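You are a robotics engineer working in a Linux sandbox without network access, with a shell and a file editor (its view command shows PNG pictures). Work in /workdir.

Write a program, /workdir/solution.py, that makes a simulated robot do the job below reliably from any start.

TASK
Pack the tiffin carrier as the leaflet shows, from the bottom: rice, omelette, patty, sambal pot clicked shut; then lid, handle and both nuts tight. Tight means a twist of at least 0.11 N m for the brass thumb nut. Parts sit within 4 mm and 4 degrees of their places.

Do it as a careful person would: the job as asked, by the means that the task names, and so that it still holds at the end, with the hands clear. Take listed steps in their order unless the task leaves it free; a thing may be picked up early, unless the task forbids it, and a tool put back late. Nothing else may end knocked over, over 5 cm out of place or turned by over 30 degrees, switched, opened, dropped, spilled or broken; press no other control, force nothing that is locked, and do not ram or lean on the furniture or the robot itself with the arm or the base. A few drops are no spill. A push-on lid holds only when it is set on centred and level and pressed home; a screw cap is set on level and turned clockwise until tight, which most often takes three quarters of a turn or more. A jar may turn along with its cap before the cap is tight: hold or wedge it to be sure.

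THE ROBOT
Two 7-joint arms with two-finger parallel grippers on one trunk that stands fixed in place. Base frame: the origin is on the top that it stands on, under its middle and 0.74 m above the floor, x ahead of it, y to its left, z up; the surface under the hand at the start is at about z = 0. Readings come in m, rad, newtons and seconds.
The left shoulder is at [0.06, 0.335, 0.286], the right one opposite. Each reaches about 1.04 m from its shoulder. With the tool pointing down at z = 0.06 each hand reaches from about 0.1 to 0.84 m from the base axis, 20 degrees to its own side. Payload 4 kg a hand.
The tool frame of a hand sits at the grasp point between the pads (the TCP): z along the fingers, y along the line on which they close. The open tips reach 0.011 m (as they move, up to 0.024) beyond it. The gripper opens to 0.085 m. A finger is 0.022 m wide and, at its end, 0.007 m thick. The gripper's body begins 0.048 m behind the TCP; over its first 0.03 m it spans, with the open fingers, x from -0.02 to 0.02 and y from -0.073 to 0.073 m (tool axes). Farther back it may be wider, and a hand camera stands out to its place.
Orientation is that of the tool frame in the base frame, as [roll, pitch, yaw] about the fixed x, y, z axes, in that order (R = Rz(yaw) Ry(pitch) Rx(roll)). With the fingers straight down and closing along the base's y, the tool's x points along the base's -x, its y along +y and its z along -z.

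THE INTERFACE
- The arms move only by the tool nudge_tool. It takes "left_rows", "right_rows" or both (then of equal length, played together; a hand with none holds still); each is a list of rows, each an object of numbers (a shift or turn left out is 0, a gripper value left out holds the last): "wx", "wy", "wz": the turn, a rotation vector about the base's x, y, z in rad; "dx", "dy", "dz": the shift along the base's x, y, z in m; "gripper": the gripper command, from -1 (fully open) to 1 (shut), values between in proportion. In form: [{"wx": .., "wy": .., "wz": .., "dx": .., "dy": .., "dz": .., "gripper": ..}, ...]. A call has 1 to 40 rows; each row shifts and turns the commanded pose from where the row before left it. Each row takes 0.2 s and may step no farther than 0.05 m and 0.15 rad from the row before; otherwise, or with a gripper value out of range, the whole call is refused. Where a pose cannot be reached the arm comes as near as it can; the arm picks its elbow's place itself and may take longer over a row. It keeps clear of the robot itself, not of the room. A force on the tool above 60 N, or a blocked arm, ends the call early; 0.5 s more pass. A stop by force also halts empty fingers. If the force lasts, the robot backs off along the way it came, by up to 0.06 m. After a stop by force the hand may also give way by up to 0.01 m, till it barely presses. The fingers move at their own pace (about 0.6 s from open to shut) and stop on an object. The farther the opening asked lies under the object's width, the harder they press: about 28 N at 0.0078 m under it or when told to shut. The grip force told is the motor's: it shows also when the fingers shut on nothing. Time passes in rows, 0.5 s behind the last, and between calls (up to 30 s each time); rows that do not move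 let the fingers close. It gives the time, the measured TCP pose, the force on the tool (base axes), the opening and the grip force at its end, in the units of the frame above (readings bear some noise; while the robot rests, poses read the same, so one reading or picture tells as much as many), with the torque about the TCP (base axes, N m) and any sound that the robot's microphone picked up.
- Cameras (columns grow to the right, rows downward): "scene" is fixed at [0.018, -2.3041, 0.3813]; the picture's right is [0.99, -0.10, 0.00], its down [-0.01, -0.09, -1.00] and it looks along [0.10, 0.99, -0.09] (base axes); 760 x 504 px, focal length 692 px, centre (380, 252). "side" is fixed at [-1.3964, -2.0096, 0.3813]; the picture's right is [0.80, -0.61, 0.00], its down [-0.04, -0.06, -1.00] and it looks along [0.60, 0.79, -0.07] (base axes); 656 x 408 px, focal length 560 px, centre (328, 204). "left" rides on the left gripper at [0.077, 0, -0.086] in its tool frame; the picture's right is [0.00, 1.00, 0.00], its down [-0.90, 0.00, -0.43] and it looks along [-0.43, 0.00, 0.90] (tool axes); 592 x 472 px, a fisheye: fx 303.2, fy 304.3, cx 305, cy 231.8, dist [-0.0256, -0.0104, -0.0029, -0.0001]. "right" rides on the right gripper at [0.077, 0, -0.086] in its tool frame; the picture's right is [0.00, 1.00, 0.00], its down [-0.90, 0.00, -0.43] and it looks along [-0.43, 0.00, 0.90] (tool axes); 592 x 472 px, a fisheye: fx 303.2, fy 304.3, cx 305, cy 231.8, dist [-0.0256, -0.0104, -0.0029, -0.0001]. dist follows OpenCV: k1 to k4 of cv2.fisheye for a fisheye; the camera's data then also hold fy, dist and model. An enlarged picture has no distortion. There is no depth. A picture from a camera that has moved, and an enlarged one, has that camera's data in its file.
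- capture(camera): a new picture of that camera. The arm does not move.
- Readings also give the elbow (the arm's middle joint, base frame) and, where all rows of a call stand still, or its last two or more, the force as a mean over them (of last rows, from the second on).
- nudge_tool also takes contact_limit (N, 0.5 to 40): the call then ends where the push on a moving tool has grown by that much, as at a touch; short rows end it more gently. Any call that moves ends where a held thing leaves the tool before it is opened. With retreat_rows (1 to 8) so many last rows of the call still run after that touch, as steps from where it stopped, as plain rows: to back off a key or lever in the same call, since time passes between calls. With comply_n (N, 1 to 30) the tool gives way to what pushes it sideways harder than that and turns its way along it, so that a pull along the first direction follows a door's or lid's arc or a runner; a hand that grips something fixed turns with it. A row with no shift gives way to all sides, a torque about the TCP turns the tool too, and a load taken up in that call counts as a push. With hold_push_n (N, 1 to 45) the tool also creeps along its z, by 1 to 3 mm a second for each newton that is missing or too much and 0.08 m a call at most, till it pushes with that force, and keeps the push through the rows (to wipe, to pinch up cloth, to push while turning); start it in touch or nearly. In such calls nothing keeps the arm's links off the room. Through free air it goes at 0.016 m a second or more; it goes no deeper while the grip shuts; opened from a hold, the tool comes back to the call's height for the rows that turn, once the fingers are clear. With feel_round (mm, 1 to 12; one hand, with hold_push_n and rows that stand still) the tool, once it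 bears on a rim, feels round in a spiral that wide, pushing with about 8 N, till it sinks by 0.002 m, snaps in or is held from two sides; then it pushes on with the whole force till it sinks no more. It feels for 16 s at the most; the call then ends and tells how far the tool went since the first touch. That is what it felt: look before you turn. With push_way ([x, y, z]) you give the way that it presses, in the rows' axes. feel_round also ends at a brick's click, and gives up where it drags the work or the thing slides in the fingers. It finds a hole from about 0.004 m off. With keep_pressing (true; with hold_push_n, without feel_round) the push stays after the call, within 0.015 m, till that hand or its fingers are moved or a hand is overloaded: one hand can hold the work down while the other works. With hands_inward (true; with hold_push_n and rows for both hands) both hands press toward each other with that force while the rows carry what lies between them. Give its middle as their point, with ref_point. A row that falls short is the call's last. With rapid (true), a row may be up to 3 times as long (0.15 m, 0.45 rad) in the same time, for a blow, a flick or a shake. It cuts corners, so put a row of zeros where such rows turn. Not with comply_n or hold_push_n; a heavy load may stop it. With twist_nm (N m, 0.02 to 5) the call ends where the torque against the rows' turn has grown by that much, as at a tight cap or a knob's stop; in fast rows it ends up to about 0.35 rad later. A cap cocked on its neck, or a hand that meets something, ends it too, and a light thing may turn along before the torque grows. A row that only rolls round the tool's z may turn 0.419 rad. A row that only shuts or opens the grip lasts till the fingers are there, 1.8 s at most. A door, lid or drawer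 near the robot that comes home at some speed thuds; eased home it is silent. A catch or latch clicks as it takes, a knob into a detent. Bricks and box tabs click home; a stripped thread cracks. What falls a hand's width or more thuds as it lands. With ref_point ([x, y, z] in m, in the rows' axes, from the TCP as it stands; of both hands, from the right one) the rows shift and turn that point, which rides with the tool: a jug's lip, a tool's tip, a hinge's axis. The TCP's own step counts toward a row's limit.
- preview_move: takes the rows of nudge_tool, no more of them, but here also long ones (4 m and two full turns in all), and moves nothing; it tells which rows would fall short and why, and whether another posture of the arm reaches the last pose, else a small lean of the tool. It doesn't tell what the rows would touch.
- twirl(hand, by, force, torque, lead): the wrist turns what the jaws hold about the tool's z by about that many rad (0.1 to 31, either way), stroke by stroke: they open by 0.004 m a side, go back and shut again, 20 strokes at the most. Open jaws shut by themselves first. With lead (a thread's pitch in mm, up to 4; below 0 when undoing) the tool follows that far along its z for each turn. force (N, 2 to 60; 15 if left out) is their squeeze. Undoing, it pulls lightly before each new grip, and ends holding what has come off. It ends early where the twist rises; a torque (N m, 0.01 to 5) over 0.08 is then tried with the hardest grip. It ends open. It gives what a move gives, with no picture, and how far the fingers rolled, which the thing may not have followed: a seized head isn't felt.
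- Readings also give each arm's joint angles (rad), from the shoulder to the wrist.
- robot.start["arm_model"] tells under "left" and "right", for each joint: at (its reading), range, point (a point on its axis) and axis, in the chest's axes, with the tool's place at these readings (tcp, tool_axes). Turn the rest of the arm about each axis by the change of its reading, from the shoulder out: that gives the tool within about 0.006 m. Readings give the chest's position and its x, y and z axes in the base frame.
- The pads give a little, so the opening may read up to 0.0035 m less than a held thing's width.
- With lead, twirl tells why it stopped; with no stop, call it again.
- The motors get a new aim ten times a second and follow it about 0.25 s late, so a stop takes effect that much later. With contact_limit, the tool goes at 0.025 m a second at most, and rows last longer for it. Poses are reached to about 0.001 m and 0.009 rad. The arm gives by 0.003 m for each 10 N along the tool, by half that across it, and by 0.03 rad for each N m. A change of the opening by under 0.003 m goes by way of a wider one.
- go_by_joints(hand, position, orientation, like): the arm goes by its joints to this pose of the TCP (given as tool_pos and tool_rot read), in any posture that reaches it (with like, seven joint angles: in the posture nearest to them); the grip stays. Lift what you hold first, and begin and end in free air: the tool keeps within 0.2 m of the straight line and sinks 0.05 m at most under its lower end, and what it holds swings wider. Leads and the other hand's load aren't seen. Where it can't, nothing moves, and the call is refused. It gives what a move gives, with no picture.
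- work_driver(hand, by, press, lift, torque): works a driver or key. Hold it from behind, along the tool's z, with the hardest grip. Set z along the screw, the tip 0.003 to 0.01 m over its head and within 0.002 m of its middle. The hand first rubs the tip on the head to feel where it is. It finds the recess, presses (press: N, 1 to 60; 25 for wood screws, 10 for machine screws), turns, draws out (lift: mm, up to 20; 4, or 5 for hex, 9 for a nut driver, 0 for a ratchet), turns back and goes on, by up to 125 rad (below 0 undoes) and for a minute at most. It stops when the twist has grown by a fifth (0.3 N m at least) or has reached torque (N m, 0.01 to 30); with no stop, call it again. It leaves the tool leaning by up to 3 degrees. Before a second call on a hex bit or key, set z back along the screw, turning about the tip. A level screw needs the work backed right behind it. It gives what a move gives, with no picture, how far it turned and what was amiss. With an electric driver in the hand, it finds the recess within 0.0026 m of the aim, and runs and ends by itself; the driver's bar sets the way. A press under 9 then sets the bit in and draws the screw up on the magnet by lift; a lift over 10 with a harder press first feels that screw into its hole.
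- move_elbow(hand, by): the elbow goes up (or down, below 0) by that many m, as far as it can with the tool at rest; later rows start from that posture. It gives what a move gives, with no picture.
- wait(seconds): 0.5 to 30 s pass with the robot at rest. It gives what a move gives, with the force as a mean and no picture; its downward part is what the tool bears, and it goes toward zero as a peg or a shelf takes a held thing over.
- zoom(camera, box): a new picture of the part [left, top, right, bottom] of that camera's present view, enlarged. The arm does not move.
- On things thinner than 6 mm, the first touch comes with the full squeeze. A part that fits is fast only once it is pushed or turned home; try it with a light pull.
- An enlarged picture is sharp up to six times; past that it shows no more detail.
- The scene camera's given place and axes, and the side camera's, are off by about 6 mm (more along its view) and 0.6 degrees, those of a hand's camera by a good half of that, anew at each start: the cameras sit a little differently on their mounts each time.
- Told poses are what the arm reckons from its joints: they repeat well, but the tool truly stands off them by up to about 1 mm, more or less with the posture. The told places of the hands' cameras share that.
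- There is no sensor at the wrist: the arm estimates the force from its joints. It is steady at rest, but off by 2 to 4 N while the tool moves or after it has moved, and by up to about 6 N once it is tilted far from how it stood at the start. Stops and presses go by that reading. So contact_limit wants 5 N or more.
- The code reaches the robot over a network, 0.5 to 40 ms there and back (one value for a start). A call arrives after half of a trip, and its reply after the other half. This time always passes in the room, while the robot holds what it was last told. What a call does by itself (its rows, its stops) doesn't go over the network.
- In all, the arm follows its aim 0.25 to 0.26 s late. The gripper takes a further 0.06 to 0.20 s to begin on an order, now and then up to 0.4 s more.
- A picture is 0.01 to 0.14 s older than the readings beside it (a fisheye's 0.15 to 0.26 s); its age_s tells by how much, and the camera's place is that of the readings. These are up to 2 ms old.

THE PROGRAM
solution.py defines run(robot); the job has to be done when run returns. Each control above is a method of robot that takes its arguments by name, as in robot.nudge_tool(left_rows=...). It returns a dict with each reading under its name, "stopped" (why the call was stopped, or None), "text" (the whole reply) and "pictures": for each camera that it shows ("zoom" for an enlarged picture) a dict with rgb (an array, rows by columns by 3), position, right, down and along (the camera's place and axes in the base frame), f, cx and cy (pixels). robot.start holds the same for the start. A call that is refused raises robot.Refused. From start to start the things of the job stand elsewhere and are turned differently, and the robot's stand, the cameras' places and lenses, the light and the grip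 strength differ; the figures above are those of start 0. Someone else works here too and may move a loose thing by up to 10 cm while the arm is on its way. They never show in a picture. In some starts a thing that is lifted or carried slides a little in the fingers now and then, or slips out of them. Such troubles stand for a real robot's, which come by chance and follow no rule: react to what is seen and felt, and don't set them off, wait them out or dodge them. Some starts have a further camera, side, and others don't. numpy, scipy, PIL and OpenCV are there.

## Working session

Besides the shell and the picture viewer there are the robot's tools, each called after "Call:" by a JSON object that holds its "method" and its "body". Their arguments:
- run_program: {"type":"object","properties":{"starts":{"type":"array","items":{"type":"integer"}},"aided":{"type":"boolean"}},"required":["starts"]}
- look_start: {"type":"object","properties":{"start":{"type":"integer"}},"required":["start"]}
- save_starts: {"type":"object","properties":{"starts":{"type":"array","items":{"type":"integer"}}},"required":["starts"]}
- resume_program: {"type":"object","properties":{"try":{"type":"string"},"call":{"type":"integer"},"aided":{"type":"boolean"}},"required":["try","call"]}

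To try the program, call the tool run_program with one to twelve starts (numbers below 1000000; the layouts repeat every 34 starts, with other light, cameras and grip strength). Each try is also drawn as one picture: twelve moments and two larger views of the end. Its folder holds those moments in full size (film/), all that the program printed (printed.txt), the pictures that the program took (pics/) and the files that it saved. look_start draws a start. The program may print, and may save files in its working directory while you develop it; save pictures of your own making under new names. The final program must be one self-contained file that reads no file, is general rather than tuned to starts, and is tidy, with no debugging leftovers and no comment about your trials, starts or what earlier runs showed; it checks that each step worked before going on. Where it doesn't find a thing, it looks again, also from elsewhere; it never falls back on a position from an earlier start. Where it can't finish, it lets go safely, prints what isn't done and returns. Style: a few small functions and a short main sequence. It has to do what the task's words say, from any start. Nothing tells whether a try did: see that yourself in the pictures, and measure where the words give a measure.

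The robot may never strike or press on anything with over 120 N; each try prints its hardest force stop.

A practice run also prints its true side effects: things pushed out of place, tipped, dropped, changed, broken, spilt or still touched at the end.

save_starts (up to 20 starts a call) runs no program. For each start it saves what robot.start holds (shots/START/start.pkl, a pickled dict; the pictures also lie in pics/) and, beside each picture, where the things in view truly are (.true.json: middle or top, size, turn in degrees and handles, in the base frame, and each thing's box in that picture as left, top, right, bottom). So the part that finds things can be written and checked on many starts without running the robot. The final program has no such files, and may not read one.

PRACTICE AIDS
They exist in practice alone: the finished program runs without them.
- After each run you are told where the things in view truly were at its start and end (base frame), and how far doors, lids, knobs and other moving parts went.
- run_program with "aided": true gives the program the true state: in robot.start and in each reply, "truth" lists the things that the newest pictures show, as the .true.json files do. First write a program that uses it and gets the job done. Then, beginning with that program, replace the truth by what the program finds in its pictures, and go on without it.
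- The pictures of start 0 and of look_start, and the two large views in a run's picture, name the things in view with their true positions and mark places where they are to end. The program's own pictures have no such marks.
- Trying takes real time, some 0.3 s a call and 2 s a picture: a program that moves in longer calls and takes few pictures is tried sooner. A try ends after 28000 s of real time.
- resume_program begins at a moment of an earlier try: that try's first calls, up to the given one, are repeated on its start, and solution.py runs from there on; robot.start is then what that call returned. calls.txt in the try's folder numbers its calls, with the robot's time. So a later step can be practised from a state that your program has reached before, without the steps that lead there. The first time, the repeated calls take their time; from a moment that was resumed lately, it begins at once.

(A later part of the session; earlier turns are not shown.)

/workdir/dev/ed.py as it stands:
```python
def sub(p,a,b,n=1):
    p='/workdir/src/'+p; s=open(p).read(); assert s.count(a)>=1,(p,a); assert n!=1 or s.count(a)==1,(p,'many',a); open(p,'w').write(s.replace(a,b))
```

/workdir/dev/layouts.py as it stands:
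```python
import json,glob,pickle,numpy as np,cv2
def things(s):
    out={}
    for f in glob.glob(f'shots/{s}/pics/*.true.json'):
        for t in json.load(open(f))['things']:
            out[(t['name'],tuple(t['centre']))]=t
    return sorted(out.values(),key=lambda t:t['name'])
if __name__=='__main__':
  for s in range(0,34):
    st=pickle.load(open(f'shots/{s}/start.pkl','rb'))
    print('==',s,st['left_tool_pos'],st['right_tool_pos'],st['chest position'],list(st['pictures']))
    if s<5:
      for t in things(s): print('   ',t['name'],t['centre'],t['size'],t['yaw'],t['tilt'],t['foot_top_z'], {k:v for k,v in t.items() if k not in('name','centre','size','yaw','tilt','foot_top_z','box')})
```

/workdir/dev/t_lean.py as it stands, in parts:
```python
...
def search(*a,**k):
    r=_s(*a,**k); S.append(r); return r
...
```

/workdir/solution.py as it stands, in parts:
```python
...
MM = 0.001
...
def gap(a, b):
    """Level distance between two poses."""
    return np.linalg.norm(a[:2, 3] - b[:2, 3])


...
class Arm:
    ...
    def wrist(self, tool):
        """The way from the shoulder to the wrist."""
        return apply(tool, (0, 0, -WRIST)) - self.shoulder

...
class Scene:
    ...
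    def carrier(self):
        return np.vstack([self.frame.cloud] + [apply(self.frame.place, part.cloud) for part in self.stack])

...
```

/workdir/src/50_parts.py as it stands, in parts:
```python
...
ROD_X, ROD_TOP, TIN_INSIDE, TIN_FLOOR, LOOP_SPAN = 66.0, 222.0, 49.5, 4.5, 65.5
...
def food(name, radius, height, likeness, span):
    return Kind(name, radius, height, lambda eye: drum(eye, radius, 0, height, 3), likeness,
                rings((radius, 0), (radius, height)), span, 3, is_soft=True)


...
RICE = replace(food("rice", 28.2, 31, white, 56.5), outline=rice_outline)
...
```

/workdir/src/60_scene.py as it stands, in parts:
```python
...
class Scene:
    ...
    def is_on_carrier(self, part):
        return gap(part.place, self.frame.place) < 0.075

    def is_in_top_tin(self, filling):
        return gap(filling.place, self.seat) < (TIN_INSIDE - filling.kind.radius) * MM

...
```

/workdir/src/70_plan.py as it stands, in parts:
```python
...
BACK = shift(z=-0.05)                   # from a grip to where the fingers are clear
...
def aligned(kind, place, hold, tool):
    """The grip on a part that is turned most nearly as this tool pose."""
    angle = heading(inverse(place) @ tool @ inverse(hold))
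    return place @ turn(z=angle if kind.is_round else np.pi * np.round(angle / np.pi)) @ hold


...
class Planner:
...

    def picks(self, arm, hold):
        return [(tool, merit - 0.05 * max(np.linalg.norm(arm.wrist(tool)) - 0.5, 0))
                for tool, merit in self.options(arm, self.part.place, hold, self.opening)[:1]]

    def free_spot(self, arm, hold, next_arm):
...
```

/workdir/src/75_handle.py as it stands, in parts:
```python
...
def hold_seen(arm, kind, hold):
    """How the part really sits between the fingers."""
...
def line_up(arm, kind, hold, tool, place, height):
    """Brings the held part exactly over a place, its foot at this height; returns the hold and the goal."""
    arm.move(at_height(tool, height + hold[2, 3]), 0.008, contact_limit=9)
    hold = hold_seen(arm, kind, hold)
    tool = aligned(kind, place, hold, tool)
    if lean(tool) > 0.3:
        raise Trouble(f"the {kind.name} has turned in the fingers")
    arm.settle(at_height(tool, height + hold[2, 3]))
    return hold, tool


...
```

```bash
cd /workdir; python - <<'E'
import glob,re,numpy as np,collections
D=collections.defaultdict(list)
for f in sorted(glob.glob('runs/02[015]_*/out.txt')):
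    for l in open(f):
        m=re.search(r'locate (rice|omelette|patty) ([\d.]+)',l)
        if m: D[m.group(1)].append((float(m.group(2)),f[5:17],l.strip()[:150]))
for k,v in D.items():
    v.sort(); print(k,len(v),np.percentile([x[0] for x in v],[10,25,50]))
    for x in v[:9]: print('   ',x[1],x[2])
E
```

```text
rice 156 [0.61 0.66 0.73]
    025_start17/ [155 298s]   locate rice 0.41 at [ 269.92 -186.24   16.86] tilt 0.3 | err [  16.88 -111.18] foot 8 tilt 0 moved 25.3
    025_start32/ [90 169s]   locate rice 0.41 at [ 295.12 -148.37   17.01] tilt 0.1 | err [ -50.91 -110.38] foot 8 tilt 180 moved 24.1
    025_start6/o [168 304s]   locate rice 0.41 at [332.01  12.71  16.93] tilt 0.2 | err [  52.94 -156.29] foot 8 tilt 180 moved 26.4
    025_start6/o [95 167s]   locate rice 0.41 at [332.05  12.77  16.93] tilt 0.2 | err [ 106.98 -379.22] foot 8 tilt 0 moved 26.4
    025_start1/o [137 269s]   locate rice 0.42 at [260.48 240.67  16.88] tilt 0.4 | err [  1.41 177.76] foot 8 tilt 0 moved 29.3
    025_start27/ [92 175s]   locate rice 0.42 at [359.29 191.43  16.79] tilt 0.3 | err [ 253.36 -312.56] foot 0 tilt 0 moved 23.5
    025_start32/ [139 270s]   locate rice 0.42 at [ 295.54 -154.71   17.  ] tilt 0.1 | err [  23.52 -169.71] foot 8 tilt 0 moved 27.7
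    025_start14/ [103 191s]   locate rice 0.44 at [289.1   98.92  16.89] tilt 0.6 | err [  96.93 -345.06] foot 8 tilt 0 moved 22.0
    025_start17/ [194 368s]   locate rice 0.44 at [ 258.62 -225.81   16.85] tilt 0.3 | err [   2.56 -148.77] foot 8 tilt 0 moved 24.3
omelette 100 [0.789 0.85  0.9  ]
    020_start2/o [441 790s]   locate omelette 0.42 at [246.68 -40.07  12.53] tilt 0.0 | err [-3.33 -0.07] foot 10 tilt 27 moved 11.8
    025_start27/ [318 593s]   locate omelette 0.46 at [347.41 286.89  29.19] tilt 50.5 | err [-6.33 -2.79] foot 8 tilt 180 moved 11.0
    025_start27/ [408 797s]   locate omelette 0.46 at [361.82 287.28  29.32] tilt 48.5 | err [ 7.   -2.47] foot 8 tilt 180 moved 11.8
    025_start27/ [421 834s]   locate omelette 0.48 at [361.29 293.38  28.89] tilt 46.5 | err [6.69 3.42] foot 8 tilt 180 moved 8.2
    025_start27/ [350 672s]   locate omelette 0.50 at [344.61 289.01  28.63] tilt 50.2 | err [-9.34 -0.66] foot 8 tilt 180 moved 11.7
    020_start2/o [446 801s]   locate omelette 0.54 at [244.9  -43.45  12.45] tilt 0.1 | err [-5.09 -4.44] foot 9 tilt 27 moved 3.8
    025_start6/o [550 1064s]   locate omelette 0.62 at [415.7  176.72  12.83] tilt 0.3 | err [ 0.69 -0.32] foot 12 tilt 0 moved 1.8
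    020_start2/o [329 575s]   locate omelette 0.76 at [219.85 562.87   7.28] tilt 15.2 | err [-0.12 -0.94] foot -3 tilt 19 moved 1.0
    020_start25/ [371 705s]   locate omelette 0.78 at [469.9  432.46   8.  ] tilt 0.1 | err [-1.1   0.44] foot 8 tilt 0 moved 1.1
patty 77 [0.75 0.84 0.89]
    020_start25/ [539 970s]   locate patty 0.43 at [ 142.52 -192.79   19.42] tilt 48.7 | err [ 55.29 -48.79] foot 0 tilt 0 moved 19.8
    025_start2/o [386 700s]   locate patty 0.60 at [353.68  88.97 100.86] tilt 0.3 | err [-0.32  0.03] foot 101 tilt 0 moved 1.1
    021_start77/ [272 459s]   locate patty 0.67 at [ 171.32 -313.87    5.16] tilt 15.7 moved 1.6
    021_start70/ [332 564s]   locate patty 0.68 at [354.15  88.04 100.85] tilt 0.2 moved 0.9
    025_start23/ [338 615s]   locate patty 0.71 at [227.88  50.81 101.11] tilt 0.2 | err [-0.15  0.78] foot 101 tilt 0 moved 0.1
    025_start4/o [325 574s]   locate patty 0.72 at [ 176.24 -389.73    7.41] tilt 18.9 | err [-0.11  0.3 ] foot -4 tilt 20 moved 1.9
    025_start20/ [435 683s]   locate patty 0.74 at [216.86  40.42 100.85] tilt 0.3 | err [-0.2  -0.58] foot 101 tilt 0 moved 2.6
    020_start25/ [632 1149s]   locate patty 0.75 at [285.64 168.82 100.92] tilt 0.3 | err [-0.37  0.76] foot 101 tilt 0 moved 0.2
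    021_start73/ [316 565s]   locate patty 0.75 at [ 183.84 -400.44    8.12] tilt 0.7 moved 0.2
```

```bash
cd /workdir; grep -n "" runs/025_start27/out.txt | sed -n '/\[27[0-9] /,/\[47[0-9] /p' | cut -c1-220 | head -80; python - <<'E'
import glob,re
v=[]
for f in sorted(glob.glob('runs/02[015]_*/out.txt')):
    for l in open(f):
        m=re.search(r'locate (rice) ([\d.]+)',l)
        if m and .44<float(m.group(2))<.62: print(f[5:17],l.strip()[:150])
E
```

```text
76:[273 505s]   locate omelette 0.83 at [353.06 644.4    7.7 ] tilt 0.4 | err [-0.97 -0.64] foot 8 tilt 0 moved 1.4
77:[280 516s]   squeeze w 55.6 g 4.7
78:[286 526s]   ! nudge_tool thud 
79:[286 526s] DROP omelette u 0.83 [348.1 252.8 330.4]
80:Trouble: dropped on purpose
81:[293 540s]   MISSING locate ['0.29'] [370.71 199.89  58.79]
82:[293 540s]  on carrier? False 0.29
83:[310 566s] survey 10 board [338.87 213.36   0.07] frame [347.43 212.88 164.8 ]
84:[310 566s] PACK omelette
85:[310 566s]  plan omelette left lean 0 
86:[318 593s]   locate omelette 0.46 at [347.41 286.89  29.19] tilt 50.5 | err [-6.33 -2.79] foot 8 tilt 180 moved 11.0
87:[318 593s]  plan omelette left lean 51 
88:[324 610s]   MISSING locate ['0.31'] [348.53 278.98  28.9 ]
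89:Trouble: the omelette is not where it was
90:[342 642s] survey 10 board [338.63 214.29   0.07] frame [347.43 212.88 164.8 ]
91:[342 642s] PACK omelette
92:[342 642s]  plan omelette left lean 0 
93:[350 672s]   locate omelette 0.50 at [344.61 289.01  28.63] tilt 50.2 | err [-9.34 -0.66] foot 8 tilt 180 moved 11.7
94:[350 672s]  plan omelette left lean 50 
95:[356 689s]   locate omelette 0.79 at [353.33 298.53   8.44] tilt 0.4 | err [-1.62  2.57] foot 8 tilt 180 moved 8.3
96:[356 689s]  plan omelette left lean 0 
97:[362 706s]   MISSING locate ['0.37', '0.32'] [351.43 291.5   19.06]
98:Trouble: the omelette is not where it was
99:[369 717s]   MISSING locate ['0.21'] [323.58 218.99  58.79]
100:[369 717s]  on carrier? False 0.21
101:[400 766s] survey 10 board [338.75 212.45   0.06] frame [347.43 212.88 164.8 ]
102:[400 766s] PACK omelette
103:[400 766s]  plan omelette left lean 0 
104:[408 797s]   locate omelette 0.46 at [361.82 287.28  29.32] tilt 48.5 | err [ 7.   -2.47] foot 8 tilt 180 moved 11.8
105:[408 797s]  plan omelette left lean 49 
106:[415 816s]   locate omelette 0.80 at [353.1  294.09   7.73] tilt 0.6 | err [-1.88 -2.  ] foot 8 tilt 180 moved 8.9
107:[415 816s]  plan omelette left lean 1 
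108:[421 834s]   locate omelette 0.48 at [361.29 293.38  28.89] tilt 46.5 | err [6.69 3.42] foot 8 tilt 180 moved 8.2
109:[421 834s]  plan omelette left lean 47 
110:[427 852s]   locate omelette 0.80 at [353.55 296.58   7.98] tilt 0.9 | err [-1.42  0.7 ] foot 8 tilt 180 moved 8.6
111:[427 852s]  plan omelette left lean 1 
112:[433 866s]   locate omelette 0.87 at [353.53 295.81   7.74] tilt 0.2 | err [-1.47 -0.22] foot 8 tilt 180 moved 0.9
113:[438 874s]   squeeze w 55.6 g 3.7
114:[445 892s]   hold 0.88 [ 0.05 -0.09 -0.39  0.    0.   -0.  ] at [347.37 212.2  306.45] tilt 0.1 | err [0.38 0.19] foot 307 tilt 180 g 3.9
115:[448 894s]   locate tin 0.79 at [347.8  211.67  54.19] tilt 0.4 | err [-0.05  0.66] foot 55 tilt 0 dyaw -0.4 moved 1.2
116:[450 895s]   hold 0.86 [ 0.06 -0.02 -0.16  0.    0.    0.  ] at [347.56 212.66 254.49] tilt 0.5 | err [0.63 0.67] foot 256 tilt 180 g 3.6
117:[456 908s]   hold 0.92 [-0.14  0.06  0.28 -0.   -0.    0.  ] at [347.18 212.17  70.57] tilt 0.1 | err [-0.81  1.16] foot 71 tilt 180 g 3.9
118:[461 913s]   lower 2.8 F [-0.1, -0.1, 0.9] off [-0.   -0.05] 
119:[465 916s]   locate omelette 0.86 at [347.6  211.78  58.61] tilt 0.4 | err [-0.33  0.79] foot 59 tilt 180 moved 0.1
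120:[465 916s]  seated [   0.75    0.44   51.     -0.3     0.02 -119.9 ]
121:[465 916s] PACK tin
122:[465 916s]  plan tin left lean 7 
123:[471 929s]   locate tin 0.83 at [168.38  10.12   5.64] tilt 8.0 | err [0.2  1.07] foot -6 tilt 8 dyaw -0.2 moved 0.6
020_start25/ [104 232s]   locate rice 0.61 at [162.47 267.32   4.9 ] tilt 10.8 | err [-0.45  0.4 ] foot -2 tilt 11 moved 0.9
020_start25/ [206 420s]   locate rice 0.61 at [436.59 251.99   8.01] tilt 0.1 | err [0.58 0.95] foot 8 tilt 0 moved 0.3
021_start68/ [165 341s]   locate rice 0.61 at [336.94 -47.02   8.01] tilt 0.1 moved 0.8
021_start73/ [166 310s]   locate rice 0.58 at [342.21  29.61  17.07] tilt 0.2 moved 0.6
025_start11/ [72 157s]   locate rice 0.59 at [ 69.24 191.64  -0.01] tilt 0.1 | err [ 0.24 -0.39] foot 0 tilt 0 moved 1.6
025_start2/o [114 232s]   locate rice 0.45 at [358.59  61.28  16.92] tilt 0.1 | err [  67.61 -187.7 ] foot 8 tilt 0 moved 25.6
025_start29/ [76 153s]   locate rice 0.56 at [172.29 405.64   5.7 ] tilt 11.5 | err [ 3.21 -0.3 ] foot -3 tilt 13 moved 2.0
025_start4/o [73 137s]   locate rice 0.61 at [161.81 364.03   4.84] tilt 10.7 | err [-1.07 -0.01] foot -2 tilt 11 moved 0.8
```

```bash
cd /workdir; cat dev/show.py; cat dev/mc.py | head -40
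```

```text
exec(open('dev/geo2.py').read())
ims=[]
for spec in sys.argv[2:]:
    run,kind,ns=spec.split(':'); ns=list(map(int,ns.split(','))); V=runviews(run,ns); N=notes(run)
    for n in ns:
        v=V[n]; im=draw(v,globals()[kind].outline,N[n][1],r=1.5) if kind and n in N else bgr(v); cv2.putText(im,f'{run[4:]} {n}'+(' %.2f'%N[n][2] if n in N else ''),(5,22),0,.7,(0,255,255),2); ims.append(im)
mont(ims,int(sys.argv[1]),sc=min(1,1500/int(sys.argv[1])/600))
exec(open('dev/geo2.py').read())
import time,warnings; warnings.simplefilter('ignore')
class R: pass
def scene_of(s):
    T,B=truth_of(s)
    if B is None: return None,None
    rb=R(); rb.start=pickle.load(open(f'shots/{s}/start.pkl','rb')); arms=[Arm(rb,h) for h in HANDS]; sc=Scene(B)
    for t in T:
        if 'leaflet' in t['name']: sc.leaflet=pose((*t['centre'][:2],0))@turn(z=np.radians(t['yaw']+90))
        elif t['name'] in NM:
            k=NM[t['name']]; P=sc.resting(k,np.array(t['centre']),np.radians(t['yaw']))[0]
            if abs(np.degrees(lean(P))-t['tilt'])>5:
                l=apply(inverse(B),t['centre'])[:2]; by=abs(l)-BOARD_HALF; o=B[:3,:2]@(np.sign(l)*(by==by.max())); P=sc.lying(k,np.array(t['centre']),np.radians(t['yaw']),np.radians(t['tilt']),o)
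            if k is FRAME: sc.frame=Part(k,P)
            else: sc.loose.append(Part(k,P))
    return sc,arms
def free(sc,p,m=0.004):
    pl=Planner(sc,p); c=p.cloud; loc=np.abs(apply(inverse(sc.board),c)[:,:2])
    if (loc>WORKTOP_HALF-.01).any(): return False
    if cdist(c[:,:2],pl.points[pl.points[:,2]<.06][:,:2]).min()<m: return False
    for o in sc.loose+[sc.frame]:
        if o is not p and o.kind is not HANDLE and cdist(c[:,:2],o.middle[None,:2]).min()<o.kind.radius*MM+m: return False
        if o is not p and p.kind is not HANDLE and cdist(o.cloud[:,:2],p.middle[None,:2]).min()<p.kind.radius*MM+m: return False
    return True
def drawscene(sc,extra=()):
    im=np.full((500,1000,3),255,np.uint8); px=lambda p:(int(500-p[1]*500),int(430-p[0]*500))
    for half in(BOARD_HALF,WORKTOP_HALF):
        cv2.polylines(im,[np.array([px(apply(sc.board,(a*half[0],b*half[1],0))) for a,b in((1,1),(1,-1),(-1,-1),(-1,1))])],True,(150,150,150))
    for c in sc.fixtures()+[sc.carrier()]+[p.cloud for p in sc.loose]:
        for p in c: cv2.circle(im,px(p),1,(90,90,90),-1)
    for p,col in extra: cv2.circle(im,px(p),4,col,-1)
    return im
```

```bash
cd /workdir; python dev/show.py 3 025_start27:OMELETTE:318,324,356,362,421,433; grep -n "def mont" -A8 dev/geo2.py dev/geo1.py | head -20
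```

```text
dev/geo2.py:17:def mont(ims,cols,out='dev/a.png',sc=1):
dev/geo2.py-18-    ims=[cv2.resize(i,None,fx=sc,fy=sc,interpolation=cv2.INTER_AREA) if sc!=1 else i for i in ims]
dev/geo2.py-19-    H=max(i.shape[0] for i in ims);W=max(i.shape[1] for i in ims); M=np.zeros((-(-len(ims)//cols)*H,cols*W,3),np.uint8)
dev/geo2.py-20-    for k,im in enumerate(ims): M[k//cols*H:k//cols*H+im.shape[0],k%cols*W:k%cols*W+im.shape[1]]=im
dev/geo2.py-21-    cv2.imwrite(out,M)
dev/geo2.py-22-bgr=lambda v:v.picture['rgb'][...,::-1].copy()
dev/geo2.py-23-from scipy.optimize import least_squares
dev/geo2.py-24-def shape_fit(groups,make,p0,sig,reaches=(4,3,2,1.2,.8,.5,.4,.3),wob=.3):
dev/geo2.py-25-    """groups: list of (views, pose); make(p)->outline.  joint fit of the shape, poses and a small per-view shift"""
```

View /workdir/dev/a.png

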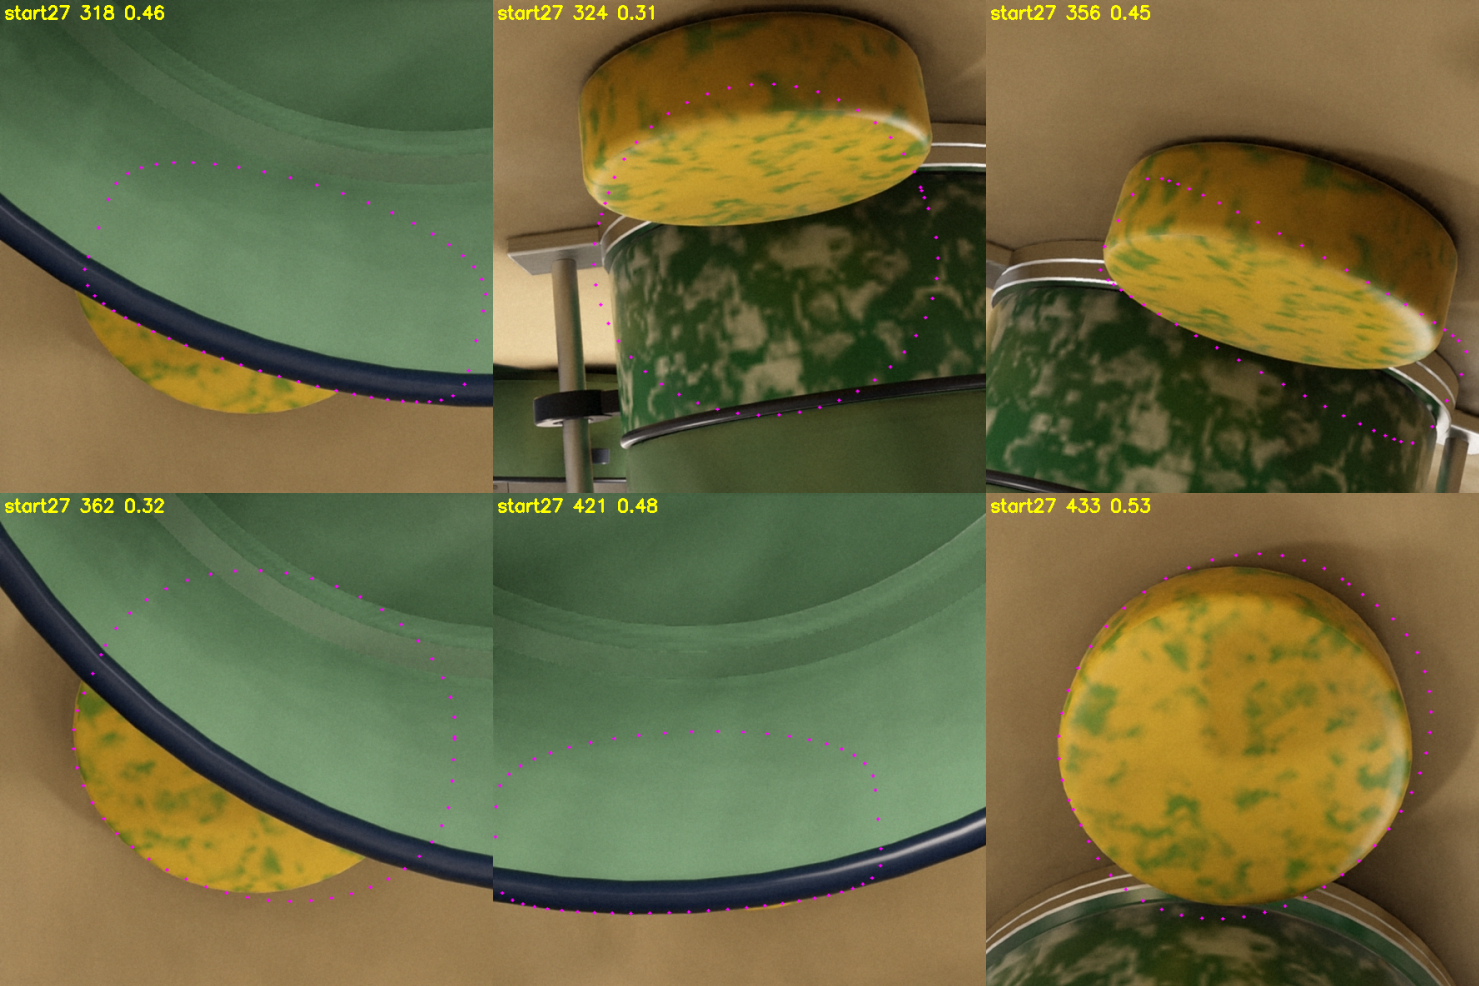

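```bash
cd /workdir; cp -r src src_025; python - <<'E'
exec(open('dev/ed.py').read())
sub('75_handle.py','''    hold = hold_seen(arm, kind, hold)
    tool = aligned(kind, place, hold, tool)''','''    if kind is not RICE or height > ROD_TOP * MM:       # down in a tin, the shade hides the edge of the rice
        hold = hold_seen(arm, kind, hold)
    tool = aligned(kind, place, hold, tool)''')
sub('50_parts.py',"span, 3, is_soft=True)","span, 3, proof=0.5, is_soft=True)")
sub('60_scene.py',"< (TIN_INSIDE - filling.kind.radius) * MM","< (TIN_INSIDE + 3 - filling.kind.radius) * MM")
sub('70_plan.py','''    def picks(self, arm, hold):
        return [(tool, merit - 0.05 * max(np.linalg.norm(arm.wrist(tool)) - 0.5, 0))
                for tool, merit in self.options(arm, self.part.place, hold, self.opening)[:1]]
''','''    def is_hidden(self, arm, tool):
        """Whether the camera would have to look past the carrier to see the part."""
        return not self.scene.is_on_carrier(self.part) and gap(tool @ BACK @ arm.mount, self.scene.frame.place) < 0.09

    def picks(self, arm, hold):
        """The best tool pose, if there is any, for taking the part up in this hold; with its merit."""
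        options = self.options(arm, self.part.place, hold, self.opening)
        options.sort(key=lambda option: 0.006 * self.is_hidden(arm, option[0]) - option[1])
        return [(tool, merit - 0.05 * max(np.linalg.norm(arm.wrist(tool)) - 0.5, 0)) for tool, merit in options[:1]]
''')
E
cat src/*.py > solution.py; python -m pyflakes solution.py 2>&1 | head; (time python dev/fake.py 0 7) 2>&1 | tail -20; cat dev/t_plan.py; cat src/30_view.py
```

```text
python3.13: No module named pyflakes
Trouble: the nut has seized above the handle
Trouble: the nut has seized above the handle
Giving up: too many attempts
Not done: nut, nut
0 472 23
Trouble: the nut has seized above the handle
Trouble: the nut has seized above the handle
Trouble: the nut has seized above the handle
Trouble: the nut has seized above the handle
Trouble: the nut has seized above the handle
Trouble: the nut has seized above the handle
Trouble: the nut has seized above the handle
Trouble: the nut has seized above the handle
Giving up: too many attempts
Not done: nut, nut
7 488 23

real	0m46.960s
user	0m43.738s
sys	0m0.106s
exec(open('dev/geo2.py').read())
import time,warnings; warnings.simplefilter('ignore')
NAMES={'enamel tin':TIN,'enamel lid':LID,'spring onion omelette':OMELETTE,'brass thumb nut':NUT,'potato patty':PATTY,'sambal pot':POT,'rice mound':RICE,'sambal pot lid':POT_LID,'tiffin frame':FRAME,'carrying handle':HANDLE}
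SEATS=[(TIN,0,3),(RICE,0,6),(TIN,0,45),(OMELETTE,0,48),(TIN,0,87),(PATTY,0,90),(TIN,0,129),(POT,0,132),(POT_LID,0,149),(LID,0,171),(HANDLE,0,194),(NUT,66,208),(NUT,-66,208)]
class R: pass
OFF=[]
for s in map(int,sys.argv[1:]) if sys.argv[1:] else range(34):
    T,B=truth_of(s)
    if B is None: continue
    rb=R(); rb.start=pickle.load(open(f'shots/{s}/start.pkl','rb')); arms=[Arm(rb,h) for h in HANDS]; sc=Scene(B); t0=time.time()
    for t in T:
        if 'leaflet' in t['name']: sc.leaflet=pose((*t['centre'][:2],0))@turn(z=np.radians(t['yaw']+90))
        elif t['name'] in NAMES:
            k=NAMES[t['name']]; P=sc.resting(k,np.array(t['centre']),np.radians(t['yaw']))[0]
            if abs(np.degrees(lean(P))-t['tilt'])>5:
                l=apply(inverse(B),t['centre'])[:2]; by=abs(l)-BOARD_HALF; o=B[:3,:2]@(np.sign(l)*(by==by.max())); P=sc.lying(k,np.array(t['centre']),np.radians(t['yaw']),np.radians(t['tilt']),o)
            if k is FRAME: sc.frame=Part(k,P)
            else: sc.loose.append(Part(k,P))
    out=[]
    for k,x,z in ORDER:
        c=[p for p in sc.loose if p.kind is k]; seat=sc.seat
        if c:
          p=min(c,key=lambda p:(apply(inverse(B),p.middle)[1]<0,p.middle[0])); o=k.name[:3]+':'
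          try:
            for i in range(3):
                pl=Planner(sc,p); arm,hold,tool,spot=pl.plan(arms); o+=arm.hand[0].upper()+'%.0f'%(pl.room(tool,hand_boxes(k.span*MM+WIDE_GAP)).clip(0,.099)*1e3)
                if spot is None: break
                o+='(%.0f)>'%np.degrees(lean(tool)); p.place=sc.resting(k,apply(spot@inverse(hold),UP*.005),heading(spot@inverse(hold)))[0]
            tl,v,m=pl.seating(arm,hold); o+='/%.0f'%(pl.room(tl,hand_boxes(k.span*MM+NARROW_GAP))*1e3)
          except Trouble as e: o+='FAIL'
          out.append(o); sc.loose.remove(p)
        sc.stack.append(Part(k,shift(x*MM,0,z*MM)))
    print(s,'%.0fs'%(time.time()-t0),*out,flush=True)


# ---------------------------------------------------------------- pictures and edge fitting

def to_pixels(lens, camera, points):
    """Pixel coordinates of base-frame points, for a fisheye or an enlarged picture."""
    x, y, z = np.moveaxis(apply(inverse(camera), points), -1, 0)
    if "dist" in lens:
        radius = np.hypot(x, y) + 1e-9
        angle = np.arctan2(radius, z)
        scale = angle * np.polyval([*lens["dist"][::-1], 1], angle ** 2) / radius
    else:
        scale = 1 / np.maximum(z, 1e-3)
    return np.stack([lens["cx"] + lens["f"] * x * scale,
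                     lens["cy"] + lens.get("fy", lens["f"]) * y * scale], -1)


@dataclass
class View:
    """A picture of a hand's camera, with the boxes (tool frame) that block its sight."""
    picture: dict
    camera: np.ndarray
    tool: np.ndarray
    screens: np.ndarray

    @property
    def eye(self):
        return self.camera[:3, 3]

    @cached_property
    def tones(self):
        return np.log(self.picture["rgb"].astype(np.float32) + 12)

    def colours(self, points):
        """Logarithms of the colours at these points."""
        pixels = (to_pixels(self.picture, self.camera, points) - 0.5).astype(np.float32)
        found = cv2.remap(self.tones, pixels.reshape(len(points), -1, 2), None, cv2.INTER_LINEAR,
                          borderMode=cv2.BORDER_REPLICATE)
        return found.reshape(*pixels.shape[:-1], 3)

    def shows(self, points):
        """Which points are inside the picture and not hidden by the hand."""
        pixels = to_pixels(self.picture, self.camera, points)
        size = np.array(self.picture["rgb"].shape[1::-1])
        seen = np.all((pixels > 3) & (pixels < size - 3), axis=-1)
        if "dist" in self.picture:
            seen &= unit(points - self.eye) @ self.camera[:3, 2] > 0.56
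        eye = apply(inverse(self.tool), self.eye)
        ray = apply(inverse(self.tool), points[seen]) - eye + 1e-9
        clear = np.ones(len(ray), bool)
        for low, high in self.screens:
            near, far = (low - 0.7 * MM - eye) / ray, (high + 0.7 * MM - eye) / ray
            enter, leave = np.minimum(near, far).max(-1), np.maximum(near, far).min(-1)
            clear &= (enter > leave) | (enter > 1) | (leave < 0)
        seen[seen] = clear
        return seen

    def smoothed(self, point, size):
        """The view without the detail under this size at a point."""
        pixels = int(size * self.picture["f"] / np.linalg.norm(point - self.eye)) | 1
        return replace(self, picture=dict(self.picture, rgb=cv2.medianBlur(self.picture["rgb"], pixels)))


# An outline is a function of the eye's place that returns rows of visible edge points:
# x, y, z, the edge's direction, and how far the surface bulges out to its right. All in mm.

def line(start, end, count, bulge=0.0):
    points = np.linspace(start, end, count)
    return np.c_[points, np.tile(unit(points[-1] - points[0]), (count, 1)), np.full(count, bulge)]


def circle(radius, z, count, x=0.0, bulge=0.0):
    angle = np.arange(count) * 2 * np.pi / count
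    cos, sin, zero = np.cos(angle), np.sin(angle), np.zeros(count)
    return np.c_[x + radius * cos, radius * sin, z + zero, -sin, cos, zero, bulge + zero]


def tube(edges):
    """Both sides of a wire that runs along these edge points."""
    return np.vstack([edges, edges * (1, 1, 1, -1, -1, -1, 1)])


def facing(eye, edges, slope):
    """Whether a face at a circle, its normal this many degrees above level, is turned to the eye."""
    outward = np.cross(edges[:, 3:6], UP)
    normal = outward * np.cos(np.radians(slope)) + UP * np.sin(np.radians(slope))
    return np.sum(normal * (eye - edges[:, :3]), axis=1) > 0


def corner(eye, edges, low, high):
    """The part of a circle that shows as an edge, between faces of these two slopes."""
    below, above = facing(eye, edges, low), facing(eye, edges, high)
    edges[below & ~above, 3:6] *= -1
    return edges[(below ^ above) | (below & above & (edges[:, 6] == 0))]


def flanks(eye, radius, bottom, top, count, x=0.0):
    """The two outline lines of an upright cylinder."""
    distance = np.hypot(eye[0] - x, eye[1])
    if distance < 1.2 * radius:
        return np.zeros((0, 7))
    toward, half = np.arctan2(eye[1], eye[0] - x), np.arccos(radius / distance)
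    rows = []
    for angle, ends in ((toward + half, (bottom, top)), (toward - half, (top, bottom))):
        foot = (x + radius * np.cos(angle), radius * np.sin(angle))
        rows.append(line((*foot, ends[0]), (*foot, ends[1]), count))
    return np.vstack(rows)


def drum(eye, radius, bottom, top, rounding=0.0):
    """The edges of a short cylinder."""
    upper = circle(radius - rounding, top - rounding, 48, bulge=rounding)
    lower = circle(radius - rounding, bottom + rounding, 48, bulge=rounding)
    return np.vstack([corner(eye, upper, 0, 90), corner(eye, lower, -90, 0),
                      flanks(eye, radius, bottom + rounding + 1, top - rounding - 1, 3)])


def not_behind(eye, edges, radius, bottom, top):
    """Drops edge points that an upright cylinder round the origin hides."""
    along = edges[:, None, :3] + np.linspace(0.005, 0.7, 60)[:, None] * (eye - edges[:, None, :3])
    inside = (np.hypot(along[..., 0], along[..., 1]) < radius) & (along[..., 2] > bottom) & (along[..., 2] < top)
    return edges[~inside.any(axis=1)]


def edge_points(view, outline, place):
    """The visible points of an outline in the base frame, with their directions and normals."""
    edges = outline(apply(inverse(place), view.eye) / MM)
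    points, along = apply(place, edges[:, :3] * MM), edges[:, 3:6] @ place[:3, :3].T
    normal = unit(np.cross(points - view.eye, along))
    points = points + edges[:, 6:] * MM * normal
    seen = view.shows(points)
    return points[seen], along[seen], normal[seen]


def edge_offsets(view, outline, place, reach):
    """Outline points, their normals, and the offset and strength of the nearest edge in the picture."""
    points, along, normal = edge_points(view, outline, place)
    if not len(points):
        return np.zeros((0, 8))
    pixel = np.linalg.norm(points - view.eye, axis=1).mean() / view.picture["f"]
    step = max(reach / 12, pixel / 2)
    offsets = np.arange(-28, 29) * step
    grid = (points[:, None, None] + offsets[:, None, None] * normal[:, None, None]
            + np.array([-3, 0, 3])[:, None] * step * along[:, None, None])
    profile = view.colours(grid).mean(axis=2)
    slope = np.linalg.norm(gaussian_filter1d(profile, 1.6, axis=1, order=1, mode="nearest"), axis=2) * 4
    left, mid, right = slope[:, :-2], slope[:, 1:-1], slope[:, 2:]
    merit = np.sqrt(mid) * np.exp(-0.5 * (offsets[1:-1] / reach) ** 2) * ((mid >= left) & (mid > right))
    best = np.arange(len(points)), merit.argmax(axis=1)
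    vertex = 0.5 * (left - right)[best] / np.minimum((left - 2 * mid + right)[best], -1e-9)
    offset = offsets[1:-1][best[1]] + step * np.clip(vertex, -1, 1)
    return np.c_[points, normal, offset, mid[best] ** 2 / (mid[best] ** 2 + 0.07 ** 2)]


def fit(views, outline, guess, slack, reaches):
    """Moves an outline onto the edges in the views; returns its pose and the share of it that is borne out.

    slack is how far the guess may be off (mm and degrees, own axes); reaches are the search widths in mm.
    """
    place, slack = guess, np.array(slack) * np.repeat([MM, np.pi / 180], 3) + 1e-7
    for reach in np.array(reaches) * MM:
        found = np.vstack([edge_offsets(view, outline, place, reach) for view in views])
        if len(found) < 8:
            return guess, 0.0
        points, normal = apply(inverse(place), found[:, :3]), found[:, 3:6] @ place[:3, :3]
        offset, strength = found[:, 6], found[:, 7]
        jacobian, step = np.c_[normal, np.cross(points, normal)], np.zeros(6)
        prior = difference(inverse(place) @ guess, np.eye(4))
        for spread in np.array([1.0, 0.7, 0.5, 0.35, 0.25]) * reach:
            weight = strength / (1 + ((offset - jacobian @ step) / spread) ** 2) ** 2 / reach ** 2
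            step = np.linalg.solve(jacobian.T * weight @ jacobian + np.diag(slack ** -2.0),
                                   jacobian.T * weight @ offset + prior / slack ** 2)
        place = place @ shift(*step[:3]) @ turn(*step[3:])
    return place, np.mean(strength * np.exp(-((offset - jacobian @ step) / (0.6 * reach)) ** 2))


def lattice(spans, step):
    """Shifts (m) that fill a box of these half sizes (mm)."""
    axes = [np.arange(-(span // size), span // size + 1) * size for span, size in zip(spans, np.broadcast_to(step, 3))]
    return np.stack(np.meshgrid(*axes), axis=-1).reshape(-1, 3) * MM


def slide(views, outline, guess, shifts, blur):
    """For each shift of a guess, how well the outline then runs along edges rather than over texture."""
    match = [np.zeros((len(shifts), 1))]
    for view in views:
        points, along, normal = edge_points(view, outline, guess)
        if len(points):
            moved = points + shifts[:, None]
            across, lengthwise = (np.sum((view.colours(moved + step) - view.colours(moved - step)) ** 2, axis=2)
                                  for step in (blur * normal, blur * along))
            match.append(across / (across + 3 * lengthwise + 0.12 ** 2))
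    return np.hstack(match).mean(axis=1)


def best(results):
    return max(results, key=lambda result: result[1])


def peak(values):
    return np.unravel_index(values.argmax(), values.shape)


def search(views, outline, guesses, shifts, slack, reaches, tries=8):
    """Slides each guess about, then fits the most promising distinct places."""
    reach = reaches[0] * MM
    match = np.array([slide(views, outline, guess, shifts, 0.6 * reach) for guess in guesses])
    results = []
    for _ in range(tries):
        which, where = peak(match)
        results.append(fit(views, outline, pose(shifts[where]) @ guesses[which], slack, reaches))
        match[which, np.linalg.norm(shifts - shifts[where], axis=1) < 1.5 * reach] = 0
    return best(results)


def pad_outline(eye):
    """The edges of both open finger pads in the tool frame."""
    rows = []
    for side in (1, -1):
        face, back, outer = side * 42.45, side * 44.03, side * 49.07
        rows += [line((10.9, back, -24), (10.9, back, 4), 10), line((10.9, outer, -24), (10.9, outer, -4), 10),
                 line((-10.9, face, -24), (-10.9, face, 4), 10), line((-7, face, 11.3), (7, face, 11.3), 6),
                 line((-9, face, -25.92), (9, face, -25.92), 6)]
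        rows += [line((10.9, back + side, z), (10.9, outer - side, z), 6) for z in (-25.92, 8.04)]
    return np.vstack(rows)
```

```bash
cd /workdir; head -5 src/10_geom.py; ls src; python - <<'E'
p='/workdir/src/10_geom.py'; s=open(p).read()
if not s.startswith('"""'):
    s='''"""Packs the tiffin carrier.

The hand cameras survey the worktop. Each part is then found again from close by, by fitting its outline to the
picture; it is gripped, measured between the fingers, lowered onto its seat and checked there. After any trouble
the robot looks anew and tries again.
"""
'''+s
    open(p,'w').write(s)
E
cat src/*.py > solution.py; head -12 solution.py; python -c "import solution; print(solution.run)"; grep -n -i -E "truth|open\(|pickle|debug|trial|start [0-9]" solution.py; awk 'length>125' solution.py | wc -l; cp -r src src_026; md5sum solution.py
```

```text
from dataclasses import dataclass, replace
from functools import cached_property
from typing import Callable

import cv2
10_geom.py
20_hand.py
30_view.py
40_arm.py
50_parts.py
60_scene.py
70_plan.py
75_handle.py
80_job.py
"""Packs the tiffin carrier.

The hand cameras survey the worktop. Each part is then found again from close by, by fitting its outline to the
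picture; it is gripped, measured between the fingers, lowered onto its seat and checked there. After any trouble
the robot looks anew and tries again.
"""
from dataclasses import dataclass, replace
from functools import cached_property
from typing import Callable

import cv2
import numpy as np
<function run at 0x7f60b20ac900>
0
0b6469965372b87f7c8bf403c784c9c2  solution.py
```

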